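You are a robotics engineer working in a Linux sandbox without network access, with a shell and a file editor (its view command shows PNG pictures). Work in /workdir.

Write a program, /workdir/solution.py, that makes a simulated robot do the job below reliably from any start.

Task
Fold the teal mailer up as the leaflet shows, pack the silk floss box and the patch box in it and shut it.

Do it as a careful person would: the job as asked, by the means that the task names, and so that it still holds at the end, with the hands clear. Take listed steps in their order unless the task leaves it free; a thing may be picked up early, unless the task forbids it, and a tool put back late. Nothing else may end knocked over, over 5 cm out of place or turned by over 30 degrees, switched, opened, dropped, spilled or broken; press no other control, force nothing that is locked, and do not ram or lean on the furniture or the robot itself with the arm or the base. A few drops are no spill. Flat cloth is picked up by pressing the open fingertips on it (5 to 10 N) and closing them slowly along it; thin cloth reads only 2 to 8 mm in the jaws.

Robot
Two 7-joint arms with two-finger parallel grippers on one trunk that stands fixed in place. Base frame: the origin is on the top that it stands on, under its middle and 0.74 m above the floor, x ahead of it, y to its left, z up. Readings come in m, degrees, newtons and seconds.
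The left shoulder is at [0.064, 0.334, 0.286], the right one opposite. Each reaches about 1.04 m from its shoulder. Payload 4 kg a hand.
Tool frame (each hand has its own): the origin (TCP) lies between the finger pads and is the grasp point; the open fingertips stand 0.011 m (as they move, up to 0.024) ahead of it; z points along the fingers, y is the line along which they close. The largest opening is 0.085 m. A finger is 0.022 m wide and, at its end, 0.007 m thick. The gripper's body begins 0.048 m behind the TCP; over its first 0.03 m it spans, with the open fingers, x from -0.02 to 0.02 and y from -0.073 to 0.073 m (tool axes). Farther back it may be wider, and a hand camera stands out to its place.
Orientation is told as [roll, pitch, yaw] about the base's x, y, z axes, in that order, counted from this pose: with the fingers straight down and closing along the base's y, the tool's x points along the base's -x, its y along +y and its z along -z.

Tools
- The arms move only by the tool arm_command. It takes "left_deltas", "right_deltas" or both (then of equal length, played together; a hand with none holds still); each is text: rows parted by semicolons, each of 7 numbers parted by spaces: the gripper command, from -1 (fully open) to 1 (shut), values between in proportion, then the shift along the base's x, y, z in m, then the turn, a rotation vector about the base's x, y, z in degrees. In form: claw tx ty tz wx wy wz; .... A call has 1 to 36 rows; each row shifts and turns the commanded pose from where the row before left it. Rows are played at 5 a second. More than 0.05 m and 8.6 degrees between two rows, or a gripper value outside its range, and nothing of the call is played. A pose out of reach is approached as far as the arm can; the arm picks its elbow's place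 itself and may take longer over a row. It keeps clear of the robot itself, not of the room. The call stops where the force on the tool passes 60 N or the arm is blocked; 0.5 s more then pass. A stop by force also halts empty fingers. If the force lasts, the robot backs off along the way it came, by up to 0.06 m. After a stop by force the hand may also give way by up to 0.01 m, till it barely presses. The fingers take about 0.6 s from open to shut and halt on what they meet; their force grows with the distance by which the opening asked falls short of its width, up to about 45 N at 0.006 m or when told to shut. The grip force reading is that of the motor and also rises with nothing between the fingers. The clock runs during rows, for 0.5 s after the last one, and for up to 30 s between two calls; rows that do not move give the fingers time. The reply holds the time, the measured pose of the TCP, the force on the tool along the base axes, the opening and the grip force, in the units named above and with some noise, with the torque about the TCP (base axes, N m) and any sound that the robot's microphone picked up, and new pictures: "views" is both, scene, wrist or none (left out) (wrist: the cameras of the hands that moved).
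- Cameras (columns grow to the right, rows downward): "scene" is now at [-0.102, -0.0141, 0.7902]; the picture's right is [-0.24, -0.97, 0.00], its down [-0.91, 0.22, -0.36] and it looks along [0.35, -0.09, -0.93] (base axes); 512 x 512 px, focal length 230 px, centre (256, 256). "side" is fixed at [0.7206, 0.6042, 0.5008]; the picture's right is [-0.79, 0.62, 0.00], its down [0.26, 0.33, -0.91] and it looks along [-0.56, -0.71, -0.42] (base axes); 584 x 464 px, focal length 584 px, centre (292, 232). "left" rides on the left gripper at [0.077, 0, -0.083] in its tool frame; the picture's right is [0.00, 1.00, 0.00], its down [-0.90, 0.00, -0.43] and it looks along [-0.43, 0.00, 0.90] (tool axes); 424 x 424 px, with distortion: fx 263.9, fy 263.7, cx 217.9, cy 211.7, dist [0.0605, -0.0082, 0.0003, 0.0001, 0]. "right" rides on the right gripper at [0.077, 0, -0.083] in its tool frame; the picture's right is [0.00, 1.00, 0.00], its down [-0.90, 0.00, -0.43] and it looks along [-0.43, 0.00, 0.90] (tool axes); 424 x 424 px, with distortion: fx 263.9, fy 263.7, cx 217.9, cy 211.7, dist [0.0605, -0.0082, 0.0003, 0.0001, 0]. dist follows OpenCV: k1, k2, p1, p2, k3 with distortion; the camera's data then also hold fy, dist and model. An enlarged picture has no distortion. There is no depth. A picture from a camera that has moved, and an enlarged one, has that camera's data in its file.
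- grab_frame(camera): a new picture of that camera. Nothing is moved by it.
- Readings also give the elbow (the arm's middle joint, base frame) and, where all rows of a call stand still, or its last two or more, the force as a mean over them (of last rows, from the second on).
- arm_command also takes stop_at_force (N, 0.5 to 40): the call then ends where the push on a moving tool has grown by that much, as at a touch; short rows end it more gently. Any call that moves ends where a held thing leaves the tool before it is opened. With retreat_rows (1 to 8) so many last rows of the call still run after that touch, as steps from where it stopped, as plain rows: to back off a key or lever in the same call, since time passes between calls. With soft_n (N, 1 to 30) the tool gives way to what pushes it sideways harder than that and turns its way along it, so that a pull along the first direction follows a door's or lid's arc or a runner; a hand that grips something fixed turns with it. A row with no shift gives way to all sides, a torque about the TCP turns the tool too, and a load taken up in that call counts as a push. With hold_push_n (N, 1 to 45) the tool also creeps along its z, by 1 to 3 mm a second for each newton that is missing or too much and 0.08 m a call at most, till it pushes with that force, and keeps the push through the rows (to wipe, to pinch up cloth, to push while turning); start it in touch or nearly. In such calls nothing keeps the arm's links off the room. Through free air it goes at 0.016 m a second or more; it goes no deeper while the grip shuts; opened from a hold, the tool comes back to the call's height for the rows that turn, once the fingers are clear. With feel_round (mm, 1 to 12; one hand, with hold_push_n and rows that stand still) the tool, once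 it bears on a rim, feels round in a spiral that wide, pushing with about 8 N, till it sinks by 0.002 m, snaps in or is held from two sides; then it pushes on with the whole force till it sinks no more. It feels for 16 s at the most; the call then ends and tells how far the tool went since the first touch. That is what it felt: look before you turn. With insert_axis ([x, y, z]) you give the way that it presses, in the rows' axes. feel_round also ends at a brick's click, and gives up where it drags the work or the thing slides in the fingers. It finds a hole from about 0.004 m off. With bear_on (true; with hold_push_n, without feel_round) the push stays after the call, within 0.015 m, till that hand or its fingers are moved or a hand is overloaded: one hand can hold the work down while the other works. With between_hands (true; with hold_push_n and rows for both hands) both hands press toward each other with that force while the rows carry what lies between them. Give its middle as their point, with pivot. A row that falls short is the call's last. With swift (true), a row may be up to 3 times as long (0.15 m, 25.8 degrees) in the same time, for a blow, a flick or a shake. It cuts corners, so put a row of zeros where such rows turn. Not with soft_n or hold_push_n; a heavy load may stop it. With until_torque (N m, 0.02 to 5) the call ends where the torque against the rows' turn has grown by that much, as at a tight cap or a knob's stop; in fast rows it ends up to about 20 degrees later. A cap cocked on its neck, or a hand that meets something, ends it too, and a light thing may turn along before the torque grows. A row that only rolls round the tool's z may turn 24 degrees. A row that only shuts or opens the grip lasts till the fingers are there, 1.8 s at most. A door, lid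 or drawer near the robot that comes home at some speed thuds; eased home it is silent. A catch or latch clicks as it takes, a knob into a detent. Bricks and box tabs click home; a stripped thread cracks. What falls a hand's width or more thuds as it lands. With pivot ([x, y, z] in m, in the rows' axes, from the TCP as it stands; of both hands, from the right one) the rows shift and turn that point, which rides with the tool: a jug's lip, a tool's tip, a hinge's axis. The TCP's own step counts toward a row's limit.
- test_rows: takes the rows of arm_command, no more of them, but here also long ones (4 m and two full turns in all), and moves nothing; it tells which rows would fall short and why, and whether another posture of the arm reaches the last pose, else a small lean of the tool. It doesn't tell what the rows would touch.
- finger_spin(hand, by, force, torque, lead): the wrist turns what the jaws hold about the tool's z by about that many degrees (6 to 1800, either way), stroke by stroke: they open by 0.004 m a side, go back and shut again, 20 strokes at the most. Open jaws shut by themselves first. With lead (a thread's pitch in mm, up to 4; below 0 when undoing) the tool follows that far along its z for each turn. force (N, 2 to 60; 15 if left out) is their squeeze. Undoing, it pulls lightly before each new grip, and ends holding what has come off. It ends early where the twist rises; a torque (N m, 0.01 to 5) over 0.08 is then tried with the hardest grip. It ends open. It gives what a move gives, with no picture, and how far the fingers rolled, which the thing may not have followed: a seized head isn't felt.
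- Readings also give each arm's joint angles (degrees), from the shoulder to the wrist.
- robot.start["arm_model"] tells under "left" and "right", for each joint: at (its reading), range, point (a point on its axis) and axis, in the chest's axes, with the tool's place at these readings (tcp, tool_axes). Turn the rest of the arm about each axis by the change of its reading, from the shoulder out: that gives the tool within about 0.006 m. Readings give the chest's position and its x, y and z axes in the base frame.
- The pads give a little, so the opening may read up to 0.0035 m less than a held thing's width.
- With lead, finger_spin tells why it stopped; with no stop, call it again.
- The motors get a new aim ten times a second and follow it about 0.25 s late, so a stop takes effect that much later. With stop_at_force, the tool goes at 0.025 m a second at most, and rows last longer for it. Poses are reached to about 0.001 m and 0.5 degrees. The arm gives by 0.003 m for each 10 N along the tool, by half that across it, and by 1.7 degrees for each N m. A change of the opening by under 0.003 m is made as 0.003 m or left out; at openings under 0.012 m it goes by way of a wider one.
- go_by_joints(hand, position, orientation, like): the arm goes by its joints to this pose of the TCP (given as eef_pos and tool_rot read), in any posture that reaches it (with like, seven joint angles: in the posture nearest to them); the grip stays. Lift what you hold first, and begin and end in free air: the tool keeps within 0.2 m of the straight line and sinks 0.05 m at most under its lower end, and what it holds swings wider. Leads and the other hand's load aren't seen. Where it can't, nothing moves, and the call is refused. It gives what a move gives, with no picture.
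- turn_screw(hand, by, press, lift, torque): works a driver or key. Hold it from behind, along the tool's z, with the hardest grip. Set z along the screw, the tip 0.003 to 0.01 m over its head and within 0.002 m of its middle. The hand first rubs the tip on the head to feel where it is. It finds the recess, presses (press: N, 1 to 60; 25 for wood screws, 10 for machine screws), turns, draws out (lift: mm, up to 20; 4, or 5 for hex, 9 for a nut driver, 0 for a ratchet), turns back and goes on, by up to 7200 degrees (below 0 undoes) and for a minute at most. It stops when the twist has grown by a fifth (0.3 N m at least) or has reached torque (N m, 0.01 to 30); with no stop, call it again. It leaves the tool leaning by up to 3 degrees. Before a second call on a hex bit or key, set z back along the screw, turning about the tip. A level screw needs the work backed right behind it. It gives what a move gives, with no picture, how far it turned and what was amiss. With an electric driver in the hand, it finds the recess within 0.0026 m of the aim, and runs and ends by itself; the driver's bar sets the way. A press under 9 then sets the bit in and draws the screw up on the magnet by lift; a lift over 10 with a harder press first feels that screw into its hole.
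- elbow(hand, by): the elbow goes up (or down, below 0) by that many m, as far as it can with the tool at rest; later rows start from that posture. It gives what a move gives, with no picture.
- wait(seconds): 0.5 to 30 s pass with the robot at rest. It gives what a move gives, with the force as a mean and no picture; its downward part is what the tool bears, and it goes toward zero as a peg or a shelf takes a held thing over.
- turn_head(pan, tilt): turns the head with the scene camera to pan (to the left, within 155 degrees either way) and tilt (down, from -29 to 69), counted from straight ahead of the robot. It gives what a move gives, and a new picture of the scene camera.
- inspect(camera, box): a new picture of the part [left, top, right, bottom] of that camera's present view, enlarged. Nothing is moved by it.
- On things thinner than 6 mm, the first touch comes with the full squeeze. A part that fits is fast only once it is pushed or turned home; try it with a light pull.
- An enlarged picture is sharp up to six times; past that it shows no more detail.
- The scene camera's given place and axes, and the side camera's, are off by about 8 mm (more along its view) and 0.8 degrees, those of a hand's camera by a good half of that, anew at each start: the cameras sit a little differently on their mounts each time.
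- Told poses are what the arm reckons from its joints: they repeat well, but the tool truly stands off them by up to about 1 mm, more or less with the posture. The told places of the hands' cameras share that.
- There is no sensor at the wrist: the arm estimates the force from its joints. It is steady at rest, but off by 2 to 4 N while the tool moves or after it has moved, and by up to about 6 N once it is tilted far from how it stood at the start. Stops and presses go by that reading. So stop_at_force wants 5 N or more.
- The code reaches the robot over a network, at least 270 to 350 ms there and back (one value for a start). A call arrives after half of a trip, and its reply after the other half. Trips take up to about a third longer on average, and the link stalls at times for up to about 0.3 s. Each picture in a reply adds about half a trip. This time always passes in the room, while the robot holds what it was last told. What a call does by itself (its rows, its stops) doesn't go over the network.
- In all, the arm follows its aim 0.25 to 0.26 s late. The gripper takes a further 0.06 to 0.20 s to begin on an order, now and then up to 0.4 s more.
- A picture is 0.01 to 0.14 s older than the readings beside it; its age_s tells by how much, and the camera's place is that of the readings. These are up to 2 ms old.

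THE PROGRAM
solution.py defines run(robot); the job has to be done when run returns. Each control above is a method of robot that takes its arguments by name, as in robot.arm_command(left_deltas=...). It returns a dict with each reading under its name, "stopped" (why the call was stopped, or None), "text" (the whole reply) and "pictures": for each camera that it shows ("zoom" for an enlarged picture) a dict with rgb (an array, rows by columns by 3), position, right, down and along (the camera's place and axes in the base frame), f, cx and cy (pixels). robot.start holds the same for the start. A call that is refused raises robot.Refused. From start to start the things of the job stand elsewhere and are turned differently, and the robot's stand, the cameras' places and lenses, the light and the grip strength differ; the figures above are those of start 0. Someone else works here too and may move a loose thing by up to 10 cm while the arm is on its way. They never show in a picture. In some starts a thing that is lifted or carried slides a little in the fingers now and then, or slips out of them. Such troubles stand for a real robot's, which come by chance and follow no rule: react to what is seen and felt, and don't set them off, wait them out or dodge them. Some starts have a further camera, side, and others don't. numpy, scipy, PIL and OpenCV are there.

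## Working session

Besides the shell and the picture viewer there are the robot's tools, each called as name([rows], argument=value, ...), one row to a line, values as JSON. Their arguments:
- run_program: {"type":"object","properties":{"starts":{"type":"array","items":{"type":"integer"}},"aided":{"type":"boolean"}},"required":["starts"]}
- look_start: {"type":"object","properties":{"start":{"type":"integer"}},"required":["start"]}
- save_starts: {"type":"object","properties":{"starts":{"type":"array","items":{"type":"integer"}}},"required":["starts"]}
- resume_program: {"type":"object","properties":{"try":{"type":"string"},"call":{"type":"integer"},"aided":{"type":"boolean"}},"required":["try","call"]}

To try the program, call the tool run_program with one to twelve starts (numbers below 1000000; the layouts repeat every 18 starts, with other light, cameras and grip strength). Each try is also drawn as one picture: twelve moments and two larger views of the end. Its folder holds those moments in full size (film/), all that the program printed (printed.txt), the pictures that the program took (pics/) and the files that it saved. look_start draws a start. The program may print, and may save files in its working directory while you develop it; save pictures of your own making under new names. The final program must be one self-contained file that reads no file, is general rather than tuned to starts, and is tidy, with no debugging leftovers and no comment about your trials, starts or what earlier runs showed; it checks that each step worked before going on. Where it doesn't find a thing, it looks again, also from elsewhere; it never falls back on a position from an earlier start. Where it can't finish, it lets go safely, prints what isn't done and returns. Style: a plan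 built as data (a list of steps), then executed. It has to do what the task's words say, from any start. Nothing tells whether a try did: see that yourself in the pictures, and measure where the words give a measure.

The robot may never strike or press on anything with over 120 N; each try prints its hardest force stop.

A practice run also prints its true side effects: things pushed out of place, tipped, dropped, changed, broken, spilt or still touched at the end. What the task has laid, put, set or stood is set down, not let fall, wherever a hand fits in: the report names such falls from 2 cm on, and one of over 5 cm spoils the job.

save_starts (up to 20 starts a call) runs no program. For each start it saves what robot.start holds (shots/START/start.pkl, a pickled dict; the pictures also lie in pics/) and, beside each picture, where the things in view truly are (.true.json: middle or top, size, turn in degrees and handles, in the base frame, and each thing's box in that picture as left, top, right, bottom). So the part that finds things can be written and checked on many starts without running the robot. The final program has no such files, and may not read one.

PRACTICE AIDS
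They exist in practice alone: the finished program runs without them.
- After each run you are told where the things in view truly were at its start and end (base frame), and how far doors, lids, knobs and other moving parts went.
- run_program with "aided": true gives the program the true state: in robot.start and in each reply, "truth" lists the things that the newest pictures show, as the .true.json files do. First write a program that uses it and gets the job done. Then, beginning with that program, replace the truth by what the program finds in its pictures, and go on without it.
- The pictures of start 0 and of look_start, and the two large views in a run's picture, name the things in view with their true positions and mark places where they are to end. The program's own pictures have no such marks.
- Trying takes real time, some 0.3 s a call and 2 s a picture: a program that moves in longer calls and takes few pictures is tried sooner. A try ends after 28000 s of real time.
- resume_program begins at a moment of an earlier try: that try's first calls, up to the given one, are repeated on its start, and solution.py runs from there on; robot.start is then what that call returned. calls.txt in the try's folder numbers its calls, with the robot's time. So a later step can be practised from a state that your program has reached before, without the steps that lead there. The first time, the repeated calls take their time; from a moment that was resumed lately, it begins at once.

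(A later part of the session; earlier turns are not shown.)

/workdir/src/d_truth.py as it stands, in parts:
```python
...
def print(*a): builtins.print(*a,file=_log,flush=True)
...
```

```bash
cd /workdir; python3 - <<'E'
import pickle,glob,json,numpy as np
for n in range(18):
    T={}
    for f in glob.glob(f'shots/{n}/pics/*.true.json'):
        for t in json.load(open(f))['things']: T[t['name']]=t
    st=pickle.load(open(f'shots/{n}/start.pkl','rb'))
    o=''
    for k in ('silk floss box','patch box'):
        if k not in T: o+=' | none'; continue
        t=T[k]; c=np.array(t['centre'][:2]); d=c-[0.064,0.334*np.sign(c[1])]
        o+=' | %6.3f %6.3f r=%.2f rel=%3.0f %s'%(*c,np.hypot(*d),abs((t['yaw']-np.degrees(np.arctan2(d[1],d[0]))+90)%180-90),t['size'] if n<2 else '')
    m=T['teal mailer']; print(n,m['centre'][:2],round(m['yaw']),o,[k for k in T if 'mailer' not in k and 'box' not in k])
print(T['patch box'])
E
```

```text
0 [0.137, -0.084] 110  |  0.190 -0.372 r=0.13 rel= 42 [0.105, 0.05, 0.016] |  0.172  0.259 r=0.13 rel= 28 [0.085, 0.052, 0.016] []
1 [0.194, -0.116] -154  |  0.138 -0.557 r=0.23 rel= 90 [0.105, 0.05, 0.016] |  0.180  0.090 r=0.27 rel= 58 [0.085, 0.052, 0.016] []
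2 [0.136, -0.022] 114  |  0.161 -0.281 r=0.11 rel= 64  |  0.183  0.352 r=0.12 rel= 72  []
3 [0.117, -0.149] 155  |  0.142  0.108 r=0.24 rel= 32  |  0.143 -0.681 r=0.36 rel= 28  ['ribbon reel', 'bead pot', 'sequin pot']
4 [0.166, -0.089] 97  |  0.177 -0.412 r=0.14 rel= 70  |  0.168  0.343 r=0.10 rel= 49  []
5 [0.117, 0.184] 10  |  0.107  0.622 r=0.29 rel= 78  |  0.063 -0.111 r=0.22 rel=  1  ['ribbon reel', 'carded pouch']
6 [0.176, 0.178] 133  |  0.122 -0.128 r=0.21 rel= 55  |  0.210  0.390 r=0.16 rel= 20  []
7 [0.111, -0.161] 72  |  0.073  0.225 r=0.11 rel= 90  |  0.114 -0.582 r=0.25 rel=  9  ['ribbon reel', 'bead pot']
8 [0.138, 0.092] -77  |  0.177  0.370 r=0.12 rel= 52  |  0.093 -0.195 r=0.14 rel= 33  ['ribbon reel', 'bead pot']
9 [0.107, 0.148] -175  |  0.166 -0.272 r=0.12 rel= 32  |  0.184  0.390 r=0.13 rel= 48  []
10 [0.195, -0.258] 112  |  0.138 -0.595 r=0.27 rel= 63  |  0.246 -0.010 r=0.37 rel= 18  []
11 [0.154, 0.148] 73  |  0.248 -0.195 r=0.23 rel= 39  |  0.047  0.554 r=0.22 rel= 59  []
12 [0.161, -0.068] -121  |  0.189  0.223 r=0.17 rel= 66  |  0.171 -0.306 r=0.11 rel=  6  ['ribbon reel', 'carded pouch', 'bead pot']
13 [0.154, 0.119] 139  |  0.139 -0.146 r=0.20 rel= 47  |  0.197  0.439 r=0.17 rel= 39  []
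14 [0.204, 0.042] -176  |  0.192  0.253 r=0.15 rel= 53  |  0.035 -0.210 r=0.13 rel= 85  ['ribbon reel', 'bead pot', 'sequin pot']
15 [0.146, -0.089] 171  |  0.091  0.117 r=0.22 rel= 36  |  0.070 -0.550 r=0.22 rel= 89  ['bead pot', 'ribbon reel', 'sequin pot']
16 [0.129, 0.148] 144  |  0.131 -0.163 r=0.18 rel= 44  |  0.204  0.369 r=0.14 rel= 87  []
17 [0.073, -0.18] -93  |  0.260  0.014 r=0.38 rel= 72  |  0.196 -0.396 r=0.15 rel= 85  ['carded pouch', 'ribbon reel', 'bead pot']
{'name': 'patch box', 'centre': [0.196, -0.396, 0.008], 'size': [0.085, 0.052, 0.016], 'yaw': 70.0, 'tilt': 0, 'foot_top_z': [0.0, 0.016]}
```

```bash
cd /workdir && ls && wc -l src/* dev/*.py && cat mk.sh mkx.sh lg.sh last.sh
```

```text
dev
last.sh
lg.sh
log.txt
mk.sh
mkx.sh
old
pics
runs
shots
show.py
solution.py
src
start0
v
    88 src/a_head.py
   116 src/b_model.py
   341 src/c_arms.py
    51 src/d_eyes.py
    62 src/d_truth.py
   141 src/e_push.py
   148 src/e_skill.py
    74 src/e_wall.py
    78 src/f_carry.py
    73 src/g_front.py
    94 src/h_side.py
    42 src/i_lid.py
    20 dev/dry.py
    32 dev/e1.py
    11 dev/e10.py
    11 dev/e11.py
    17 dev/e12.py
    12 dev/e13.py
    18 dev/e14.py
    22 dev/e15.py
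    18 dev/e16.py
    12 dev/e17.py
    14 dev/e18.py
    13 dev/e19.py
    17 dev/e2.py
    33 dev/e3.py
    15 dev/e4.py
    14 dev/e5.py
    16 dev/e6.py
    24 dev/e7.py
    19 dev/e8.py
    14 dev/e9.py
    39 dev/kin.py
    75 dev/lib0.py
    74 dev/lib1.py
    33 dev/mock.py
    14 dev/rect.py
    20 dev/steps.py
    10 dev/t.py
    14 dev/t_ear.py
    12 dev/t_front.py
    12 dev/t_push.py
    22 dev/tab.py
     2 dev/w.py
     8 dev/x1.py
  1995 total
(cat src/*.py dev/steps.py; echo "def run(robot):"; echo "    $1") > solution.py
(cat src/*.py dev/steps.py dev/$1.py; echo "def run(robot):"; echo "    ${2:-exp(robot)}") > solution.py
sh last.sh 400 | sed 's/ *slack.*//; s/?//g' | sed -E "s/ [fb]e[+-]=(89|90|91)//g; s/o[+-]=(89|90) t[+-]=9[0-9] i[+-]=8[0-9]/W/g; s/front=(89|90) //" | cut -c1-${1:-220}
d=$(ls -d runs/* | tail -1); echo $d; cat $d/log.txt | cut -c1-${1:-260}
```

```bash
cd /workdir && cat src/a_head.py src/b_model.py
```

```text
"""Fold the teal mailer as its leaflet shows, pack the two boxes in it and shut it.

Lengths are in metres and angles in degrees.  The mailer's own frame has its origin on the
table under the middle of its floor, x along its length and y from the front wall to the lid.
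"""
import itertools
import re
from collections import namedtuple
from contextlib import contextmanager
from functools import partial

import cv2
import numpy as np
from scipy.optimize import least_squares
from scipy.spatial.distance import cdist
from scipy.spatial.transform import Rotation

# ---------------------------------------------------------------- geometry

X, Y, UP = np.eye(3)
LEVEL = np.zeros(3)


class Failure(Exception):
    """A step could not be carried out."""


def sin(angle):
    return np.sin(np.radians(angle))


def cos(angle):
    return np.cos(np.radians(angle))


def wrap(angle):
    return (angle + 180) % 360 - 180


def norm(v):
    return np.linalg.norm(v, axis=-1)


def unit(v):
    return np.asarray(v, float) / max(norm(v), 1e-12)


def cross(a, b):
    return np.array([a[1] * b[2] - a[2] * b[1], a[2] * b[0] - a[0] * b[2],
                     a[0] * b[1] - a[1] * b[0]])


def flat(v):
    return np.asarray(v, float) * [1, 1, 0]


def heading(azimuth):
    return np.array([cos(azimuth), sin(azimuth), 0.0])


def azimuth_of(v):
    return np.degrees(np.arctan2(v[1], v[0]))


def turn(vector):
    """The matrix of a rotation vector."""
    return cv2.Rodrigues(np.radians(np.asarray(vector, float)))[0]


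def turn_between(start, end):
    return Rotation.from_matrix(end @ start.T).as_rotvec(degrees=True)


def rod(start, end, radius):
    """Obstacles are rows of spheres (x, y, z, radius); these fill a rod with round ends."""
    count = int(norm(np.subtract(end, start)) / max(0.6 * radius, 0.008)) + 2
    return np.c_[np.linspace(start, end, count), np.full(count, radius)]


def joined(*obstacles):
    return np.vstack([np.zeros((0, 4)), *obstacles])


def clearance(some, others):
    gaps = cdist(some[:, :3], others[:, :3]) - some[:, 3:] - others[:, 3]
    return gaps.min(initial=1.0)


# ---------------------------------------------------------------- the mailer

CARD = 0.003                    # thickness
HALF_LENGTH, HALF_WIDTH = 0.0833, 0.0475        # of the floor, from crease to crease
WALL = 0.0568                   # height of a wall
EAR_X, EAR = 0.080, 0.0427      # where an ear's crease is, and its length
TOP, INNER = 0.0068, 0.0538     # the strip on top of a side wall, and the inner wall
LID, TUCK = 0.0912, 0.050
WING_X, WING = 0.0723, 0.047
LID_Y = HALF_WIDTH + WALL       # where the lid begins in the flat blank
TUCK_END = LID_Y + LID + TUCK
INNER_X = HALF_LENGTH + WALL + TOP
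RIM_X, RIM_Z = HALF_LENGTH - TOP / 2, WALL + CARD       # the top of a finished side wall
SIDES = (1, -1)

Panel = namedtuple("Panel", "parent crease outward outline")


def both_halves(half):
    return half + [(-x, y) for x, y in reversed(half)]


def cut_blank():
    """The panels as they lie in the flat blank, each after the one that it hangs on."""
    a, b = HALF_LENGTH, HALF_WIDTH
    top_x, inner_x, end_x = a + WALL, a + WALL + TOP, a + WALL + TOP + INNER
    tuck_y, end_y = LID_Y + LID, LID_Y + LID + TUCK
    ear = [(EAR_X, 0.0505), (0.119, 0.0505), (0.1227, 0.054), (0.1227, 0.0862),
           (0.098, 0.1005), (EAR_X, 0.1018)]
    wing = [(WING_X, 0.107), (0.0775, 0.1072), (0.088, 0.1115), (0.100, 0.121),
            (0.1105, 0.1325), (0.1193, 0.1455), (0.1193, 0.1715), (WING_X, 0.188)]
    panels = {
        "floor": (None, (0, 0), Y, both_halves([(a, -b), (a, b)])),
        "front": ("floor", (0, -b), -Y, both_halves(
            [(EAR_X, -b), (EAR_X, -0.1035), (0.0103, -0.1035), (0.0085, -0.0975),
             (0.004, -0.094)])),
        "back": ("floor", (0, b), Y, both_halves([(EAR_X, b), (EAR_X, LID_Y)])),
        "lid": ("back", (0, LID_Y), Y, both_halves([(WING_X, LID_Y), (WING_X, tuck_y)])),
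        "tuck": ("lid", (0, tuck_y), Y, both_halves(
            [(0.067, tuck_y), (0.067, 0.2255), (0.0655, 0.2332), (0.0611, 0.2396),
             (0.0547, 0.244), (0.047, end_y)]))}
    for s in SIDES:
        for name, parent, x, outline in (
                ("front ear", "front", EAR_X, [(x, -y) for x, y in ear]),
                ("back ear", "back", EAR_X, ear),
                ("wing", "lid", WING_X, wing),
                ("outer", "floor", a,
                 [(a, -0.0487), (top_x, -0.0487), (top_x, 0.0487), (a, 0.0487)]),
                ("top", ("outer", s), top_x,
                 [(top_x, -0.0445), (inner_x, -0.0445), (inner_x, 0.0445), (top_x, 0.0445)]),
                ("inner", ("top", s), inner_x,
                 [(inner_x, -0.044), (end_x, -0.0417), (end_x, 0.0417), (inner_x, 0.044)])):
            panels[name, s] = (parent, (s * x, 0), s * X, [(s * u, v) for u, v in outline])
    return {name: Panel(parent, np.r_[crease, CARD / 2], outward,
                        np.array([(u, v, CARD / 2) for u, v in outline]))
            for name, (parent, crease, outward, outline) in panels.items()}


def fill(outline):
    """Small spheres along an outline and over the area inside it."""
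    rim = joined(*(rod(a, b, 0.002) for a, b in zip(outline, np.roll(outline, -1, 0))))
    contour = np.float32(outline[:, :2] * 1000)
    grid = itertools.product(*(np.arange(v.min() + 0.007, v.max(), 0.012) for v in outline.T[:2]))
    return joined(rim, *([x, y, CARD / 2, 0.002] for x, y in grid
                         if cv2.pointPolygonTest(contour, (x * 1000, y * 1000), True) > 3))


PANELS = cut_blank()
PANEL_SPHERES = {name: fill(panel.outline) for name, panel in PANELS.items()}


class Mailer:
    """Where the mailer stands and how far each of its creases is folded."""

    def __init__(self, middle, yaw, folds=None):
        self.middle, self.yaw = flat(middle), wrap(yaw)
        self.folds = {**dict.fromkeys(PANELS, 0.0), **(folds or {})}
        self.axes = turn(yaw * UP)
        self.x, self.y = self.axes.T[:2]

    def at(self, x, y, z=0.0):
        return self.middle + self.axes @ [x, y, z]

    def folded(self, folds):
        return Mailer(self.middle, self.yaw, {**self.folds, **folds})

    def moved(self, middle, yaw):
        return Mailer(middle, yaw, self.folds)

    def placings(self):
        """Per panel, the turn and shift that take it from the flat blank to the base frame."""
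        placed = {None: (self.axes, self.middle)}
        for name, panel in PANELS.items():
            R, t = placed[panel.parent]
            fold = turn(cross(panel.outward, UP) * self.folds[name])
            placed[name] = (R @ fold, t + R @ (panel.crease - fold @ panel.crease))
        return placed

    def on(self, name, x, y, lift=0.0):
        """Where a point of the flat blank is now; lift is toward the panel's inner face."""
        R, t = self.placings()[name]
        return R @ [x, y, CARD / 2 + lift] + t

    def outlines(self):
        placed = self.placings()
        return {name: panel.outline @ placed[name][0].T + placed[name][1]
                for name, panel in PANELS.items()}

    def spheres(self, names=PANELS):
        """The raised parts of these panels, as obstacles."""
        placed = self.placings()
        cloud = joined(*(np.c_[PANEL_SPHERES[name][:, :3] @ placed[name][0].T + placed[name][1],
                               PANEL_SPHERES[name][:, 3]] for name in names))
        return cloud[cloud[:, 2] > 0.007]
```

```bash
cd /workdir && cat src/c_arms.py
```

```text
# ---------------------------------------------------------------- arms and hands

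HANDS = ("left", "right")
OTHER = {"left": "right", "right": "left"}
WIDEST = 0.085
PAD_WIDTH, PAD_THICKNESS = 0.022, 0.0047
UPPER_ARM, FOREARM, HAND_LENGTH = 0.4208, 0.3143, 0.3095
POINTING_DOWN = np.diag([-1.0, 1.0, -1.0])

# The post that carries the scene camera: its foot, its bracket and its pole.
POST = joined(rod((0, 0, 0), (0, 0, 0.03), 0.05), rod((-0.06, 0, 0.1), (0.045, 0, 0.1), 0.025),
              rod((-0.02, 0, 0.1), (-0.11, 0, 0.85), 0.028))
# Spheres (tool x, y, z, radius) round the gripper's body, its cameras and the wrist.
HAND_BODY = np.array(
    [(0, 0, -0.085, 0.039), (0, 0, -0.125, 0.044), (0, 0, -0.17, 0.047), (0, 0, -0.215, 0.047),
     (0, 0, -0.26, 0.047), (0, 0, -0.31, 0.06), (0.08, 0, -0.09, 0.024),
     (0.055, 0, -0.115, 0.018), (0.058, 0.028, -0.16, 0.022), (0.058, -0.028, -0.16, 0.022),
     (-0.043, 0, -0.105, 0.021), (0, 0.047, -0.068, 0.018), (0, -0.047, -0.068, 0.018),
     (0, 0.04, -0.09, 0.022), (0, -0.04, -0.09, 0.022)])

CAMERA_IN_TOOL = np.array([0.077, 0, -0.083])

Pose = namedtuple("Pose", "p R gap")


def tip_reach(gap):
    """How far the fingertips stand ahead of the TCP at this opening."""
    return np.sqrt(0.0575 ** 2 - (gap / 2 - 0.0055) ** 2) - 0.033


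def attitude(camera, lean=LEVEL):
    """Tool axes: camera toward one level direction, wrist leaning by another (in degrees)."""
    x = unit(flat(camera))
    return turn(cross(UP, lean)) @ np.c_[x, cross(-UP, x), -UP]


def tip_at(point, R, gap=0.0, x=0.0, y=0.0):
    """The pose that puts the place (x, y) of the plane of the fingertips on a point."""
    return Pose(point - R @ [x, y, tip_reach(gap)], R, gap)


def tip_of(pose, x=0.0, y=0.0):
    return pose.p + pose.R @ [x, y, tip_reach(pose.gap)]


def tip_corners(R, gap=0.0):
    """The outer corners of the fingertips, from the point between them."""
    return np.array([R @ [i * PAD_WIDTH / 2, j * (gap / 2 + PAD_THICKNESS), 0]
                     for i in SIDES for j in SIDES])


def shifted(pose, by):
    return pose._replace(p=pose.p + by)


def backed_off(pose, by):
    return shifted(pose, -by * pose.R[:, 2])


def standing(point, R, gap=0.0):
    """The pose in which the lowest corner of the fingertips is at a point's height."""
    return tip_at(point - tip_corners(R, gap)[:, 2].min() * UP, R, gap)


def poking(point, R):
    """The pose in which the lowest edge or corner of the shut fingertips is on a point."""
    corners = tip_corners(R)
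    weights = np.exp(-corners[:, 2] / 0.001)
    return standing(point - flat(weights @ corners) / weights.sum(), R)


def looking(eye, target, above=UP):
    """The pose in which the hand camera, at `eye`, sees a target clear of the fingers."""
    sight = unit(target - eye)
    across = unit(cross(sight, above))
    pointing = turn(12 * across) @ sight
    R = np.c_[cross(across, pointing), across, pointing]
    return Pose(eye - R @ CAMERA_IN_TOOL, R, 0.0)


def above_table(pose):
    lowest = tip_of(pose)[2] + tip_corners(pose.R, pose.gap)[:, 2].min()
    return shifted(pose, max(0, 0.001 - lowest) * UP)


def hand_spheres(pose):
    reach = tip_reach(pose.gap)
    fingers = [(0, s * (pose.gap / 2 + out), reach - back, radius) for s in SIDES
               for out, back, radius in ((0.002, 0.011, 0.011), (0.006, 0.03, 0.013),
                                         (0.015, 0.052, 0.018))]
    spheres = np.vstack([fingers, HAND_BODY])
    return np.c_[spheres[:, :3] @ pose.R.T + pose.p, spheres[:, 3]]


Posture = namedtuple("Posture", "elbow wrist slack zero_roll")


class Arm:
    """One arm, reckoned with its elbow up, and the pose that its hand was last sent to."""

    def __init__(self, start, side):
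        model = start["arm_model"][side]
        points = np.array(model["point"]) @ np.array(start["chest axes"]) + start["chest position"]
        self.shoulder = np.r_[points[0, :2], points[1, 2]]
        self.sign = 1 if side == "left" else -1
        self.base = rod(flat(self.shoulder), self.shoulder, 0.052)
        self.parked = Pose(np.array([0.27, self.sign * 0.54, 0.29]), attitude(X), 0.0)
        self.watching = looking(np.array([0.34, self.sign * 0.27, 0.35]), np.array([0.17, 0, 0.05]),
                                X + self.sign * Y)
        self.pose = None
        self.pressing = None

    def posture(self, p, pointing):
        """Elbow and wrist for a hand, with the degrees left to the joints' ends."""
        wrist = p - HAND_LENGTH * pointing
        span = np.clip(norm(wrist - self.shoulder), 0.12, UPPER_ARM + FOREARM - 1e-3)
        along = unit(wrist - self.shoulder)
        ahead = (UPPER_ARM ** 2 - FOREARM ** 2 + span ** 2) / (2 * span)
        elbow = (self.shoulder + ahead * along
                 + np.sqrt(UPPER_ARM ** 2 - ahead ** 2) * unit(UP - along[2] * along))
        forearm = unit(wrist - elbow)
        bend, cock = np.degrees(np.arccos(np.clip(
            [unit(elbow - self.shoulder) @ forearm, forearm @ pointing], -1, 1)))
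        slack = min(145 - bend, bend - 20, 117 - cock, cock - 12,
                    300 * (norm(flat(wrist - self.shoulder)) - 0.12))
        return Posture(elbow, wrist, slack, unit(forearm - (forearm @ pointing) * pointing))

    def roll(self, pose):
        """The angle of the last joint."""
        zero, (camera, _, pointing) = self.posture(pose.p, pose.R[:, 2]).zero_roll, pose.R.T
        return np.degrees(np.arctan2(cross(zero, camera) @ pointing, zero @ camera))

    def slack(self, pose):
        return min(self.posture(pose.p, pose.R[:, 2]).slack, (170 - abs(self.roll(pose))) / 2)

    def links(self, pose):
        elbow, wrist = self.posture(pose.p, pose.R[:, 2])[:2]
        return joined(rod(self.shoulder, elbow, 0.07), rod(elbow, wrist, 0.055))

    def spheres(self, pose):
        return joined(self.base, self.links(pose), hand_spheres(pose))

    def room(self, pose, obstacles):
        """The least distance of hand and arm from the obstacles and from the arm's own base."""
        hand = hand_spheres(pose)
        return min(clearance(joined(hand, self.links(pose)), obstacles), clearance(hand, self.base),
                   (hand[6:, 2] - hand[6:, 3]).min())

    def blend(self, start, end, rolls, swing=False):
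        """Poses from start to end, straight or swinging round the base, rolling evenly."""
        angles = [azimuth_of(pose.p - self.shoulder) * swing for pose in (start, end)]
        (p0, z0), (p1, z1) = (np.array([pose.p - self.shoulder, pose.R[:, 2]]) @ turn(angle * UP)
                              for pose, angle in zip((start, end), angles))
        count = int(max(norm(end.p - start.p) / 0.04, abs(rolls[1] - rolls[0]) / 15,
                        abs(angles[1] - angles[0]) / 8, norm(z1 - z0) / 0.12)) + 1
        poses = []
        for k in np.arange(1, count) / count:
            swung = turn(np.interp(k, (0, 1), angles) * UP)
            p, z = self.shoulder + swung @ (p0 + k * (p1 - p0)), swung @ unit(z0 + k * (z1 - z0))
            x = turn(z * np.interp(k, (0, 1), rolls)) @ self.posture(p, z).zero_roll
            poses.append(Pose(p, np.c_[x, cross(z, x), z], end.gap))
        return poses + [end]


class Rig:
    """Moves both hands through lists of absolute poses and keeps what the robot reports."""

    def __init__(self, robot):
        self.robot = robot
        self.reading = robot.start
        self.arms = {side: Arm(robot.start, side) for side in HANDS}
        self.furniture = joined()
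        self.heard = ""
        for side, arm in self.arms.items():
            arm.pose = self.measured(side)

    def note(self, reply):
        self.reading = reply
        self.heard += reply["text"]
        return reply

    def measured(self, side):
        R = Rotation.from_euler("xyz", self.reading[side + "_tool_rot"], degrees=True).as_matrix()
        return Pose(np.array(self.reading[side + "_eef_pos"]), R @ POINTING_DOWN,
                    float(np.clip(self.reading[side + "_finger_gap"], 0, WIDEST)))

    def lag(self, side):
        """How far the hand is held off its commanded place: the arm's spring tells the load."""
        return self.measured(side).p - self.arms[side].pose.p

    def steps(self, side, path, step):
        """The path cut into poses that are one row apart."""
        pose, poses = self.arms[side].pose, []
        for goal in path:
            spin = turn_between(pose.R, goal.R)
            count = max(1, int(np.ceil(max(norm(goal.p - pose.p) / step, norm(spin) / 8.4) - 1e-6)))
            poses += [Pose(pose.p + k * (goal.p - pose.p), turn(k * spin) @ pose.R, goal.gap)
                      for k in np.arange(1, count + 1) / count]
            pose = goal
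        return poses

    def play(self, side, path, step=0.03, **options):
        """Follow a path, `step` metres a row; tells why the hand was stopped, if it was.

        Card that slides off the fingers ends a call too; then the rest is played."""
        arm, stops = self.arms[side], 0
        while path:
            path = self.steps(side, path, step)
            poses = [arm.pose] + path[:36]
            shifts = np.diff(np.round([pose.p - arm.pose.p for pose in poses], 4), axis=0)
            rows = [np.r_[1 - 2 * b.gap / WIDEST, shift, turn_between(a.R, b.R)]
                    for a, b, shift in zip(poses, poses[1:], shifts)]
            text = "; ".join(" ".join(f"{v:.5f}" for v in row) for row in rows)
            reply = self.note(self.robot.arm_command(
                **{side + "_deltas": text}, views="none", **options))
            stopped = reply["stopped"]
            if "out of reach" in reply["text"] and norm(self.measured(side).p - poses[-1].p) > 0.004:
                stopped = stopped or "out of reach"
            if not stopped:
                arm.pose, path = poses[-1]._replace(p=arm.pose.p + shifts.sum(0)), path[36:]
                continue
            row = re.search(r"row (\d+)", stopped)
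            done = min(int(row.group(1)), len(rows)) - 1 if row else 0
            arm.pose, stops = self.measured(side)._replace(gap=path[done].gap), stops + 1
            if "left the tool" not in stopped or stops > 5:
                return stopped
            if not arm.pressing:
                self.keep_pressing(OTHER[side])
            path = path[done:]
        return None

    def move(self, side, path, step=0.03):
        stopped = self.play(side, path, step)
        if stopped:
            raise Failure(f"the {side} hand was stopped: {stopped}")

    def withdraw(self, side, by, gap=None, step=0.02):
        """Back the hand off from where it is."""
        pose, self.arms[side].pressing = self.arms[side].pose, None
        self.play(side, [Pose(self.measured(side).p + by, pose.R, pose.gap if gap is None else gap)],
                  step)

    def obstacles(self, side, *things, alone=False):
        other = self.arms[OTHER[side]]
        return joined(POST, self.furniture, other.spheres(other.parked if alone else other.pose),
                      *things)

    def fits(self, side, poses, *things, room=0.008, alone=False):
        """Whether the arm can take these poses; `alone` reckons with the other one parked."""
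        arm = self.arms[side]
        if any(arm.slack(pose) < 2 for pose in poses):
            return False
        obstacles = self.obstacles(side, *things, alone=alone)
        return all(arm.room(pose, obstacles) > room for pose in poses)

    def routes(self, side, goal):
        """Ways to a pose: straight, then ever higher and wider arches."""
        arm = self.arms[side]
        start = arm.pose._replace(gap=goal.gap)
        roll = arm.roll(start)
        roll += 360 * round((arm.sign * self.reading[side + "_joint angles"][6] - roll) / 360)
        rolls = (roll, arm.roll(goal))
        yield arm.blend(start, goal, rolls)
        for height, bulge, swing in itertools.product(
                (0.12, 0.2, 0.28), (0, 0.08, 0.16), (False, True)):
            a, b = (shifted(pose, max(0, height - pose.p[2]) * UP) for pose in (start, goal))
            turns = (roll + wrap(arm.roll(a) - roll), rolls[1] + wrap(arm.roll(b) - rolls[1]))
            over = arm.blend(a, b, turns, swing)
            over = [shifted(pose, bulge * sin(180 * (i + 1) / len(over)) * X)
                    for i, pose in enumerate(over)]
            yield (arm.blend(start, a, (roll, turns[0])) + over
                   + arm.blend(b, goal, (turns[1], rolls[1])))
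        chance = np.random.default_rng(0)
        for _ in range(150):
            a, b = (Pose(pose.p - chance.uniform(0.02, 0.2) * pose.R[:, 2] + chance.normal(0, 0.04, 3),
                         turn(chance.normal(0, 12, 3)) @ pose.R, goal.gap) for pose in (start, goal))
            turns = (roll + wrap(arm.roll(a) - roll), rolls[1] + wrap(arm.roll(b) - rolls[1]))
            yield (arm.blend(start, a, (roll, turns[0])) + arm.blend(a, b, turns, chance.random() < 0.5)
                   + arm.blend(b, goal, (turns[1], rolls[1])))

    def find_route(self, side, goal, *things):
        """The roomiest way to a pose, clear of the robot, the furniture and the things, or None."""
        arm, obstacles = self.arms[side], self.obstacles(side, *things)

        def margin(pose):
            return min(arm.room(pose, obstacles), arm.slack(pose) / 450)

        ends = [(pose.p, margin(pose) - 0.002) for pose in (arm.pose._replace(gap=goal.gap), goal)]
        best = (-0.016, None)
        for route in self.routes(side, goal):
            merit = np.inf
            for pose in route:
                wanted = min(0.02, *(had + 0.1 * norm(pose.p - p) for p, had in ends))
                merit = min(merit, margin(pose) - wanted)
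                if merit <= best[0]:
                    break
            best = max(best, (merit, route), key=lambda entry: entry[0])
            if merit >= 0:
                break
        if best[0] < 0: print('TIGHT',side,round(best[0],4),arm.pose.p,goal.p) #DBG
        return best[1]

    def travel(self, side, goal, *things):
        route = self.find_route(side, goal, *things)
        if not route:
            raise Failure(f"no free way for the {side} hand")
        self.move(side, route, 0.048)

    def go(self, side, goal, *things):
        """Travel to a pose; the other hand is parked first if it is in the way."""
        arm, other = self.arms[side], self.arms[OTHER[side]]
        if norm(arm.pose.p - goal.p) + norm(turn_between(arm.pose.R, goal.R)) / 500 < 0.004:
            return
        route = self.fits(side, [goal], room=0.002) and self.find_route(side, goal, *things)
        if route:
            self.move(side, route, 0.048)
        else:
            self.travel(OTHER[side], other.parked, *things)
            self.travel(side, goal, *things)

    def make_room(self, side, path, *things):
        """Park the other hand if this one would meet it on a path."""
        if not self.fits(side, path, room=0.02):
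            self.go(OTHER[side], self.arms[OTHER[side]].parked, *things)

    def press(self, side, pose):
        """Bear down where the fingertips just touch in this pose; the arm is the spring."""
        self.move(side, [shifted(pose, 0.006 * UP)])
        self.move(side, [shifted(pose, -0.009 * UP)] * 2, 0.005)
        self.arms[side].pressing = self.arms[side].pose

    def keep_pressing(self, side):
        """A stop takes the load off both arms, so a hand that holds the work presses anew."""
        arm = self.arms[side]
        print('   holder',self.reading[side+'_contact_force'],self.lag(side)) #DBG
        arm.pose = self.measured(side)._replace(gap=arm.pose.gap)
        if arm.pressing:
            self.play(side, [arm.pressing], 0.005)
            print('   holder',self.reading[side+'_contact_force'],self.lag(side)) #DBG
```

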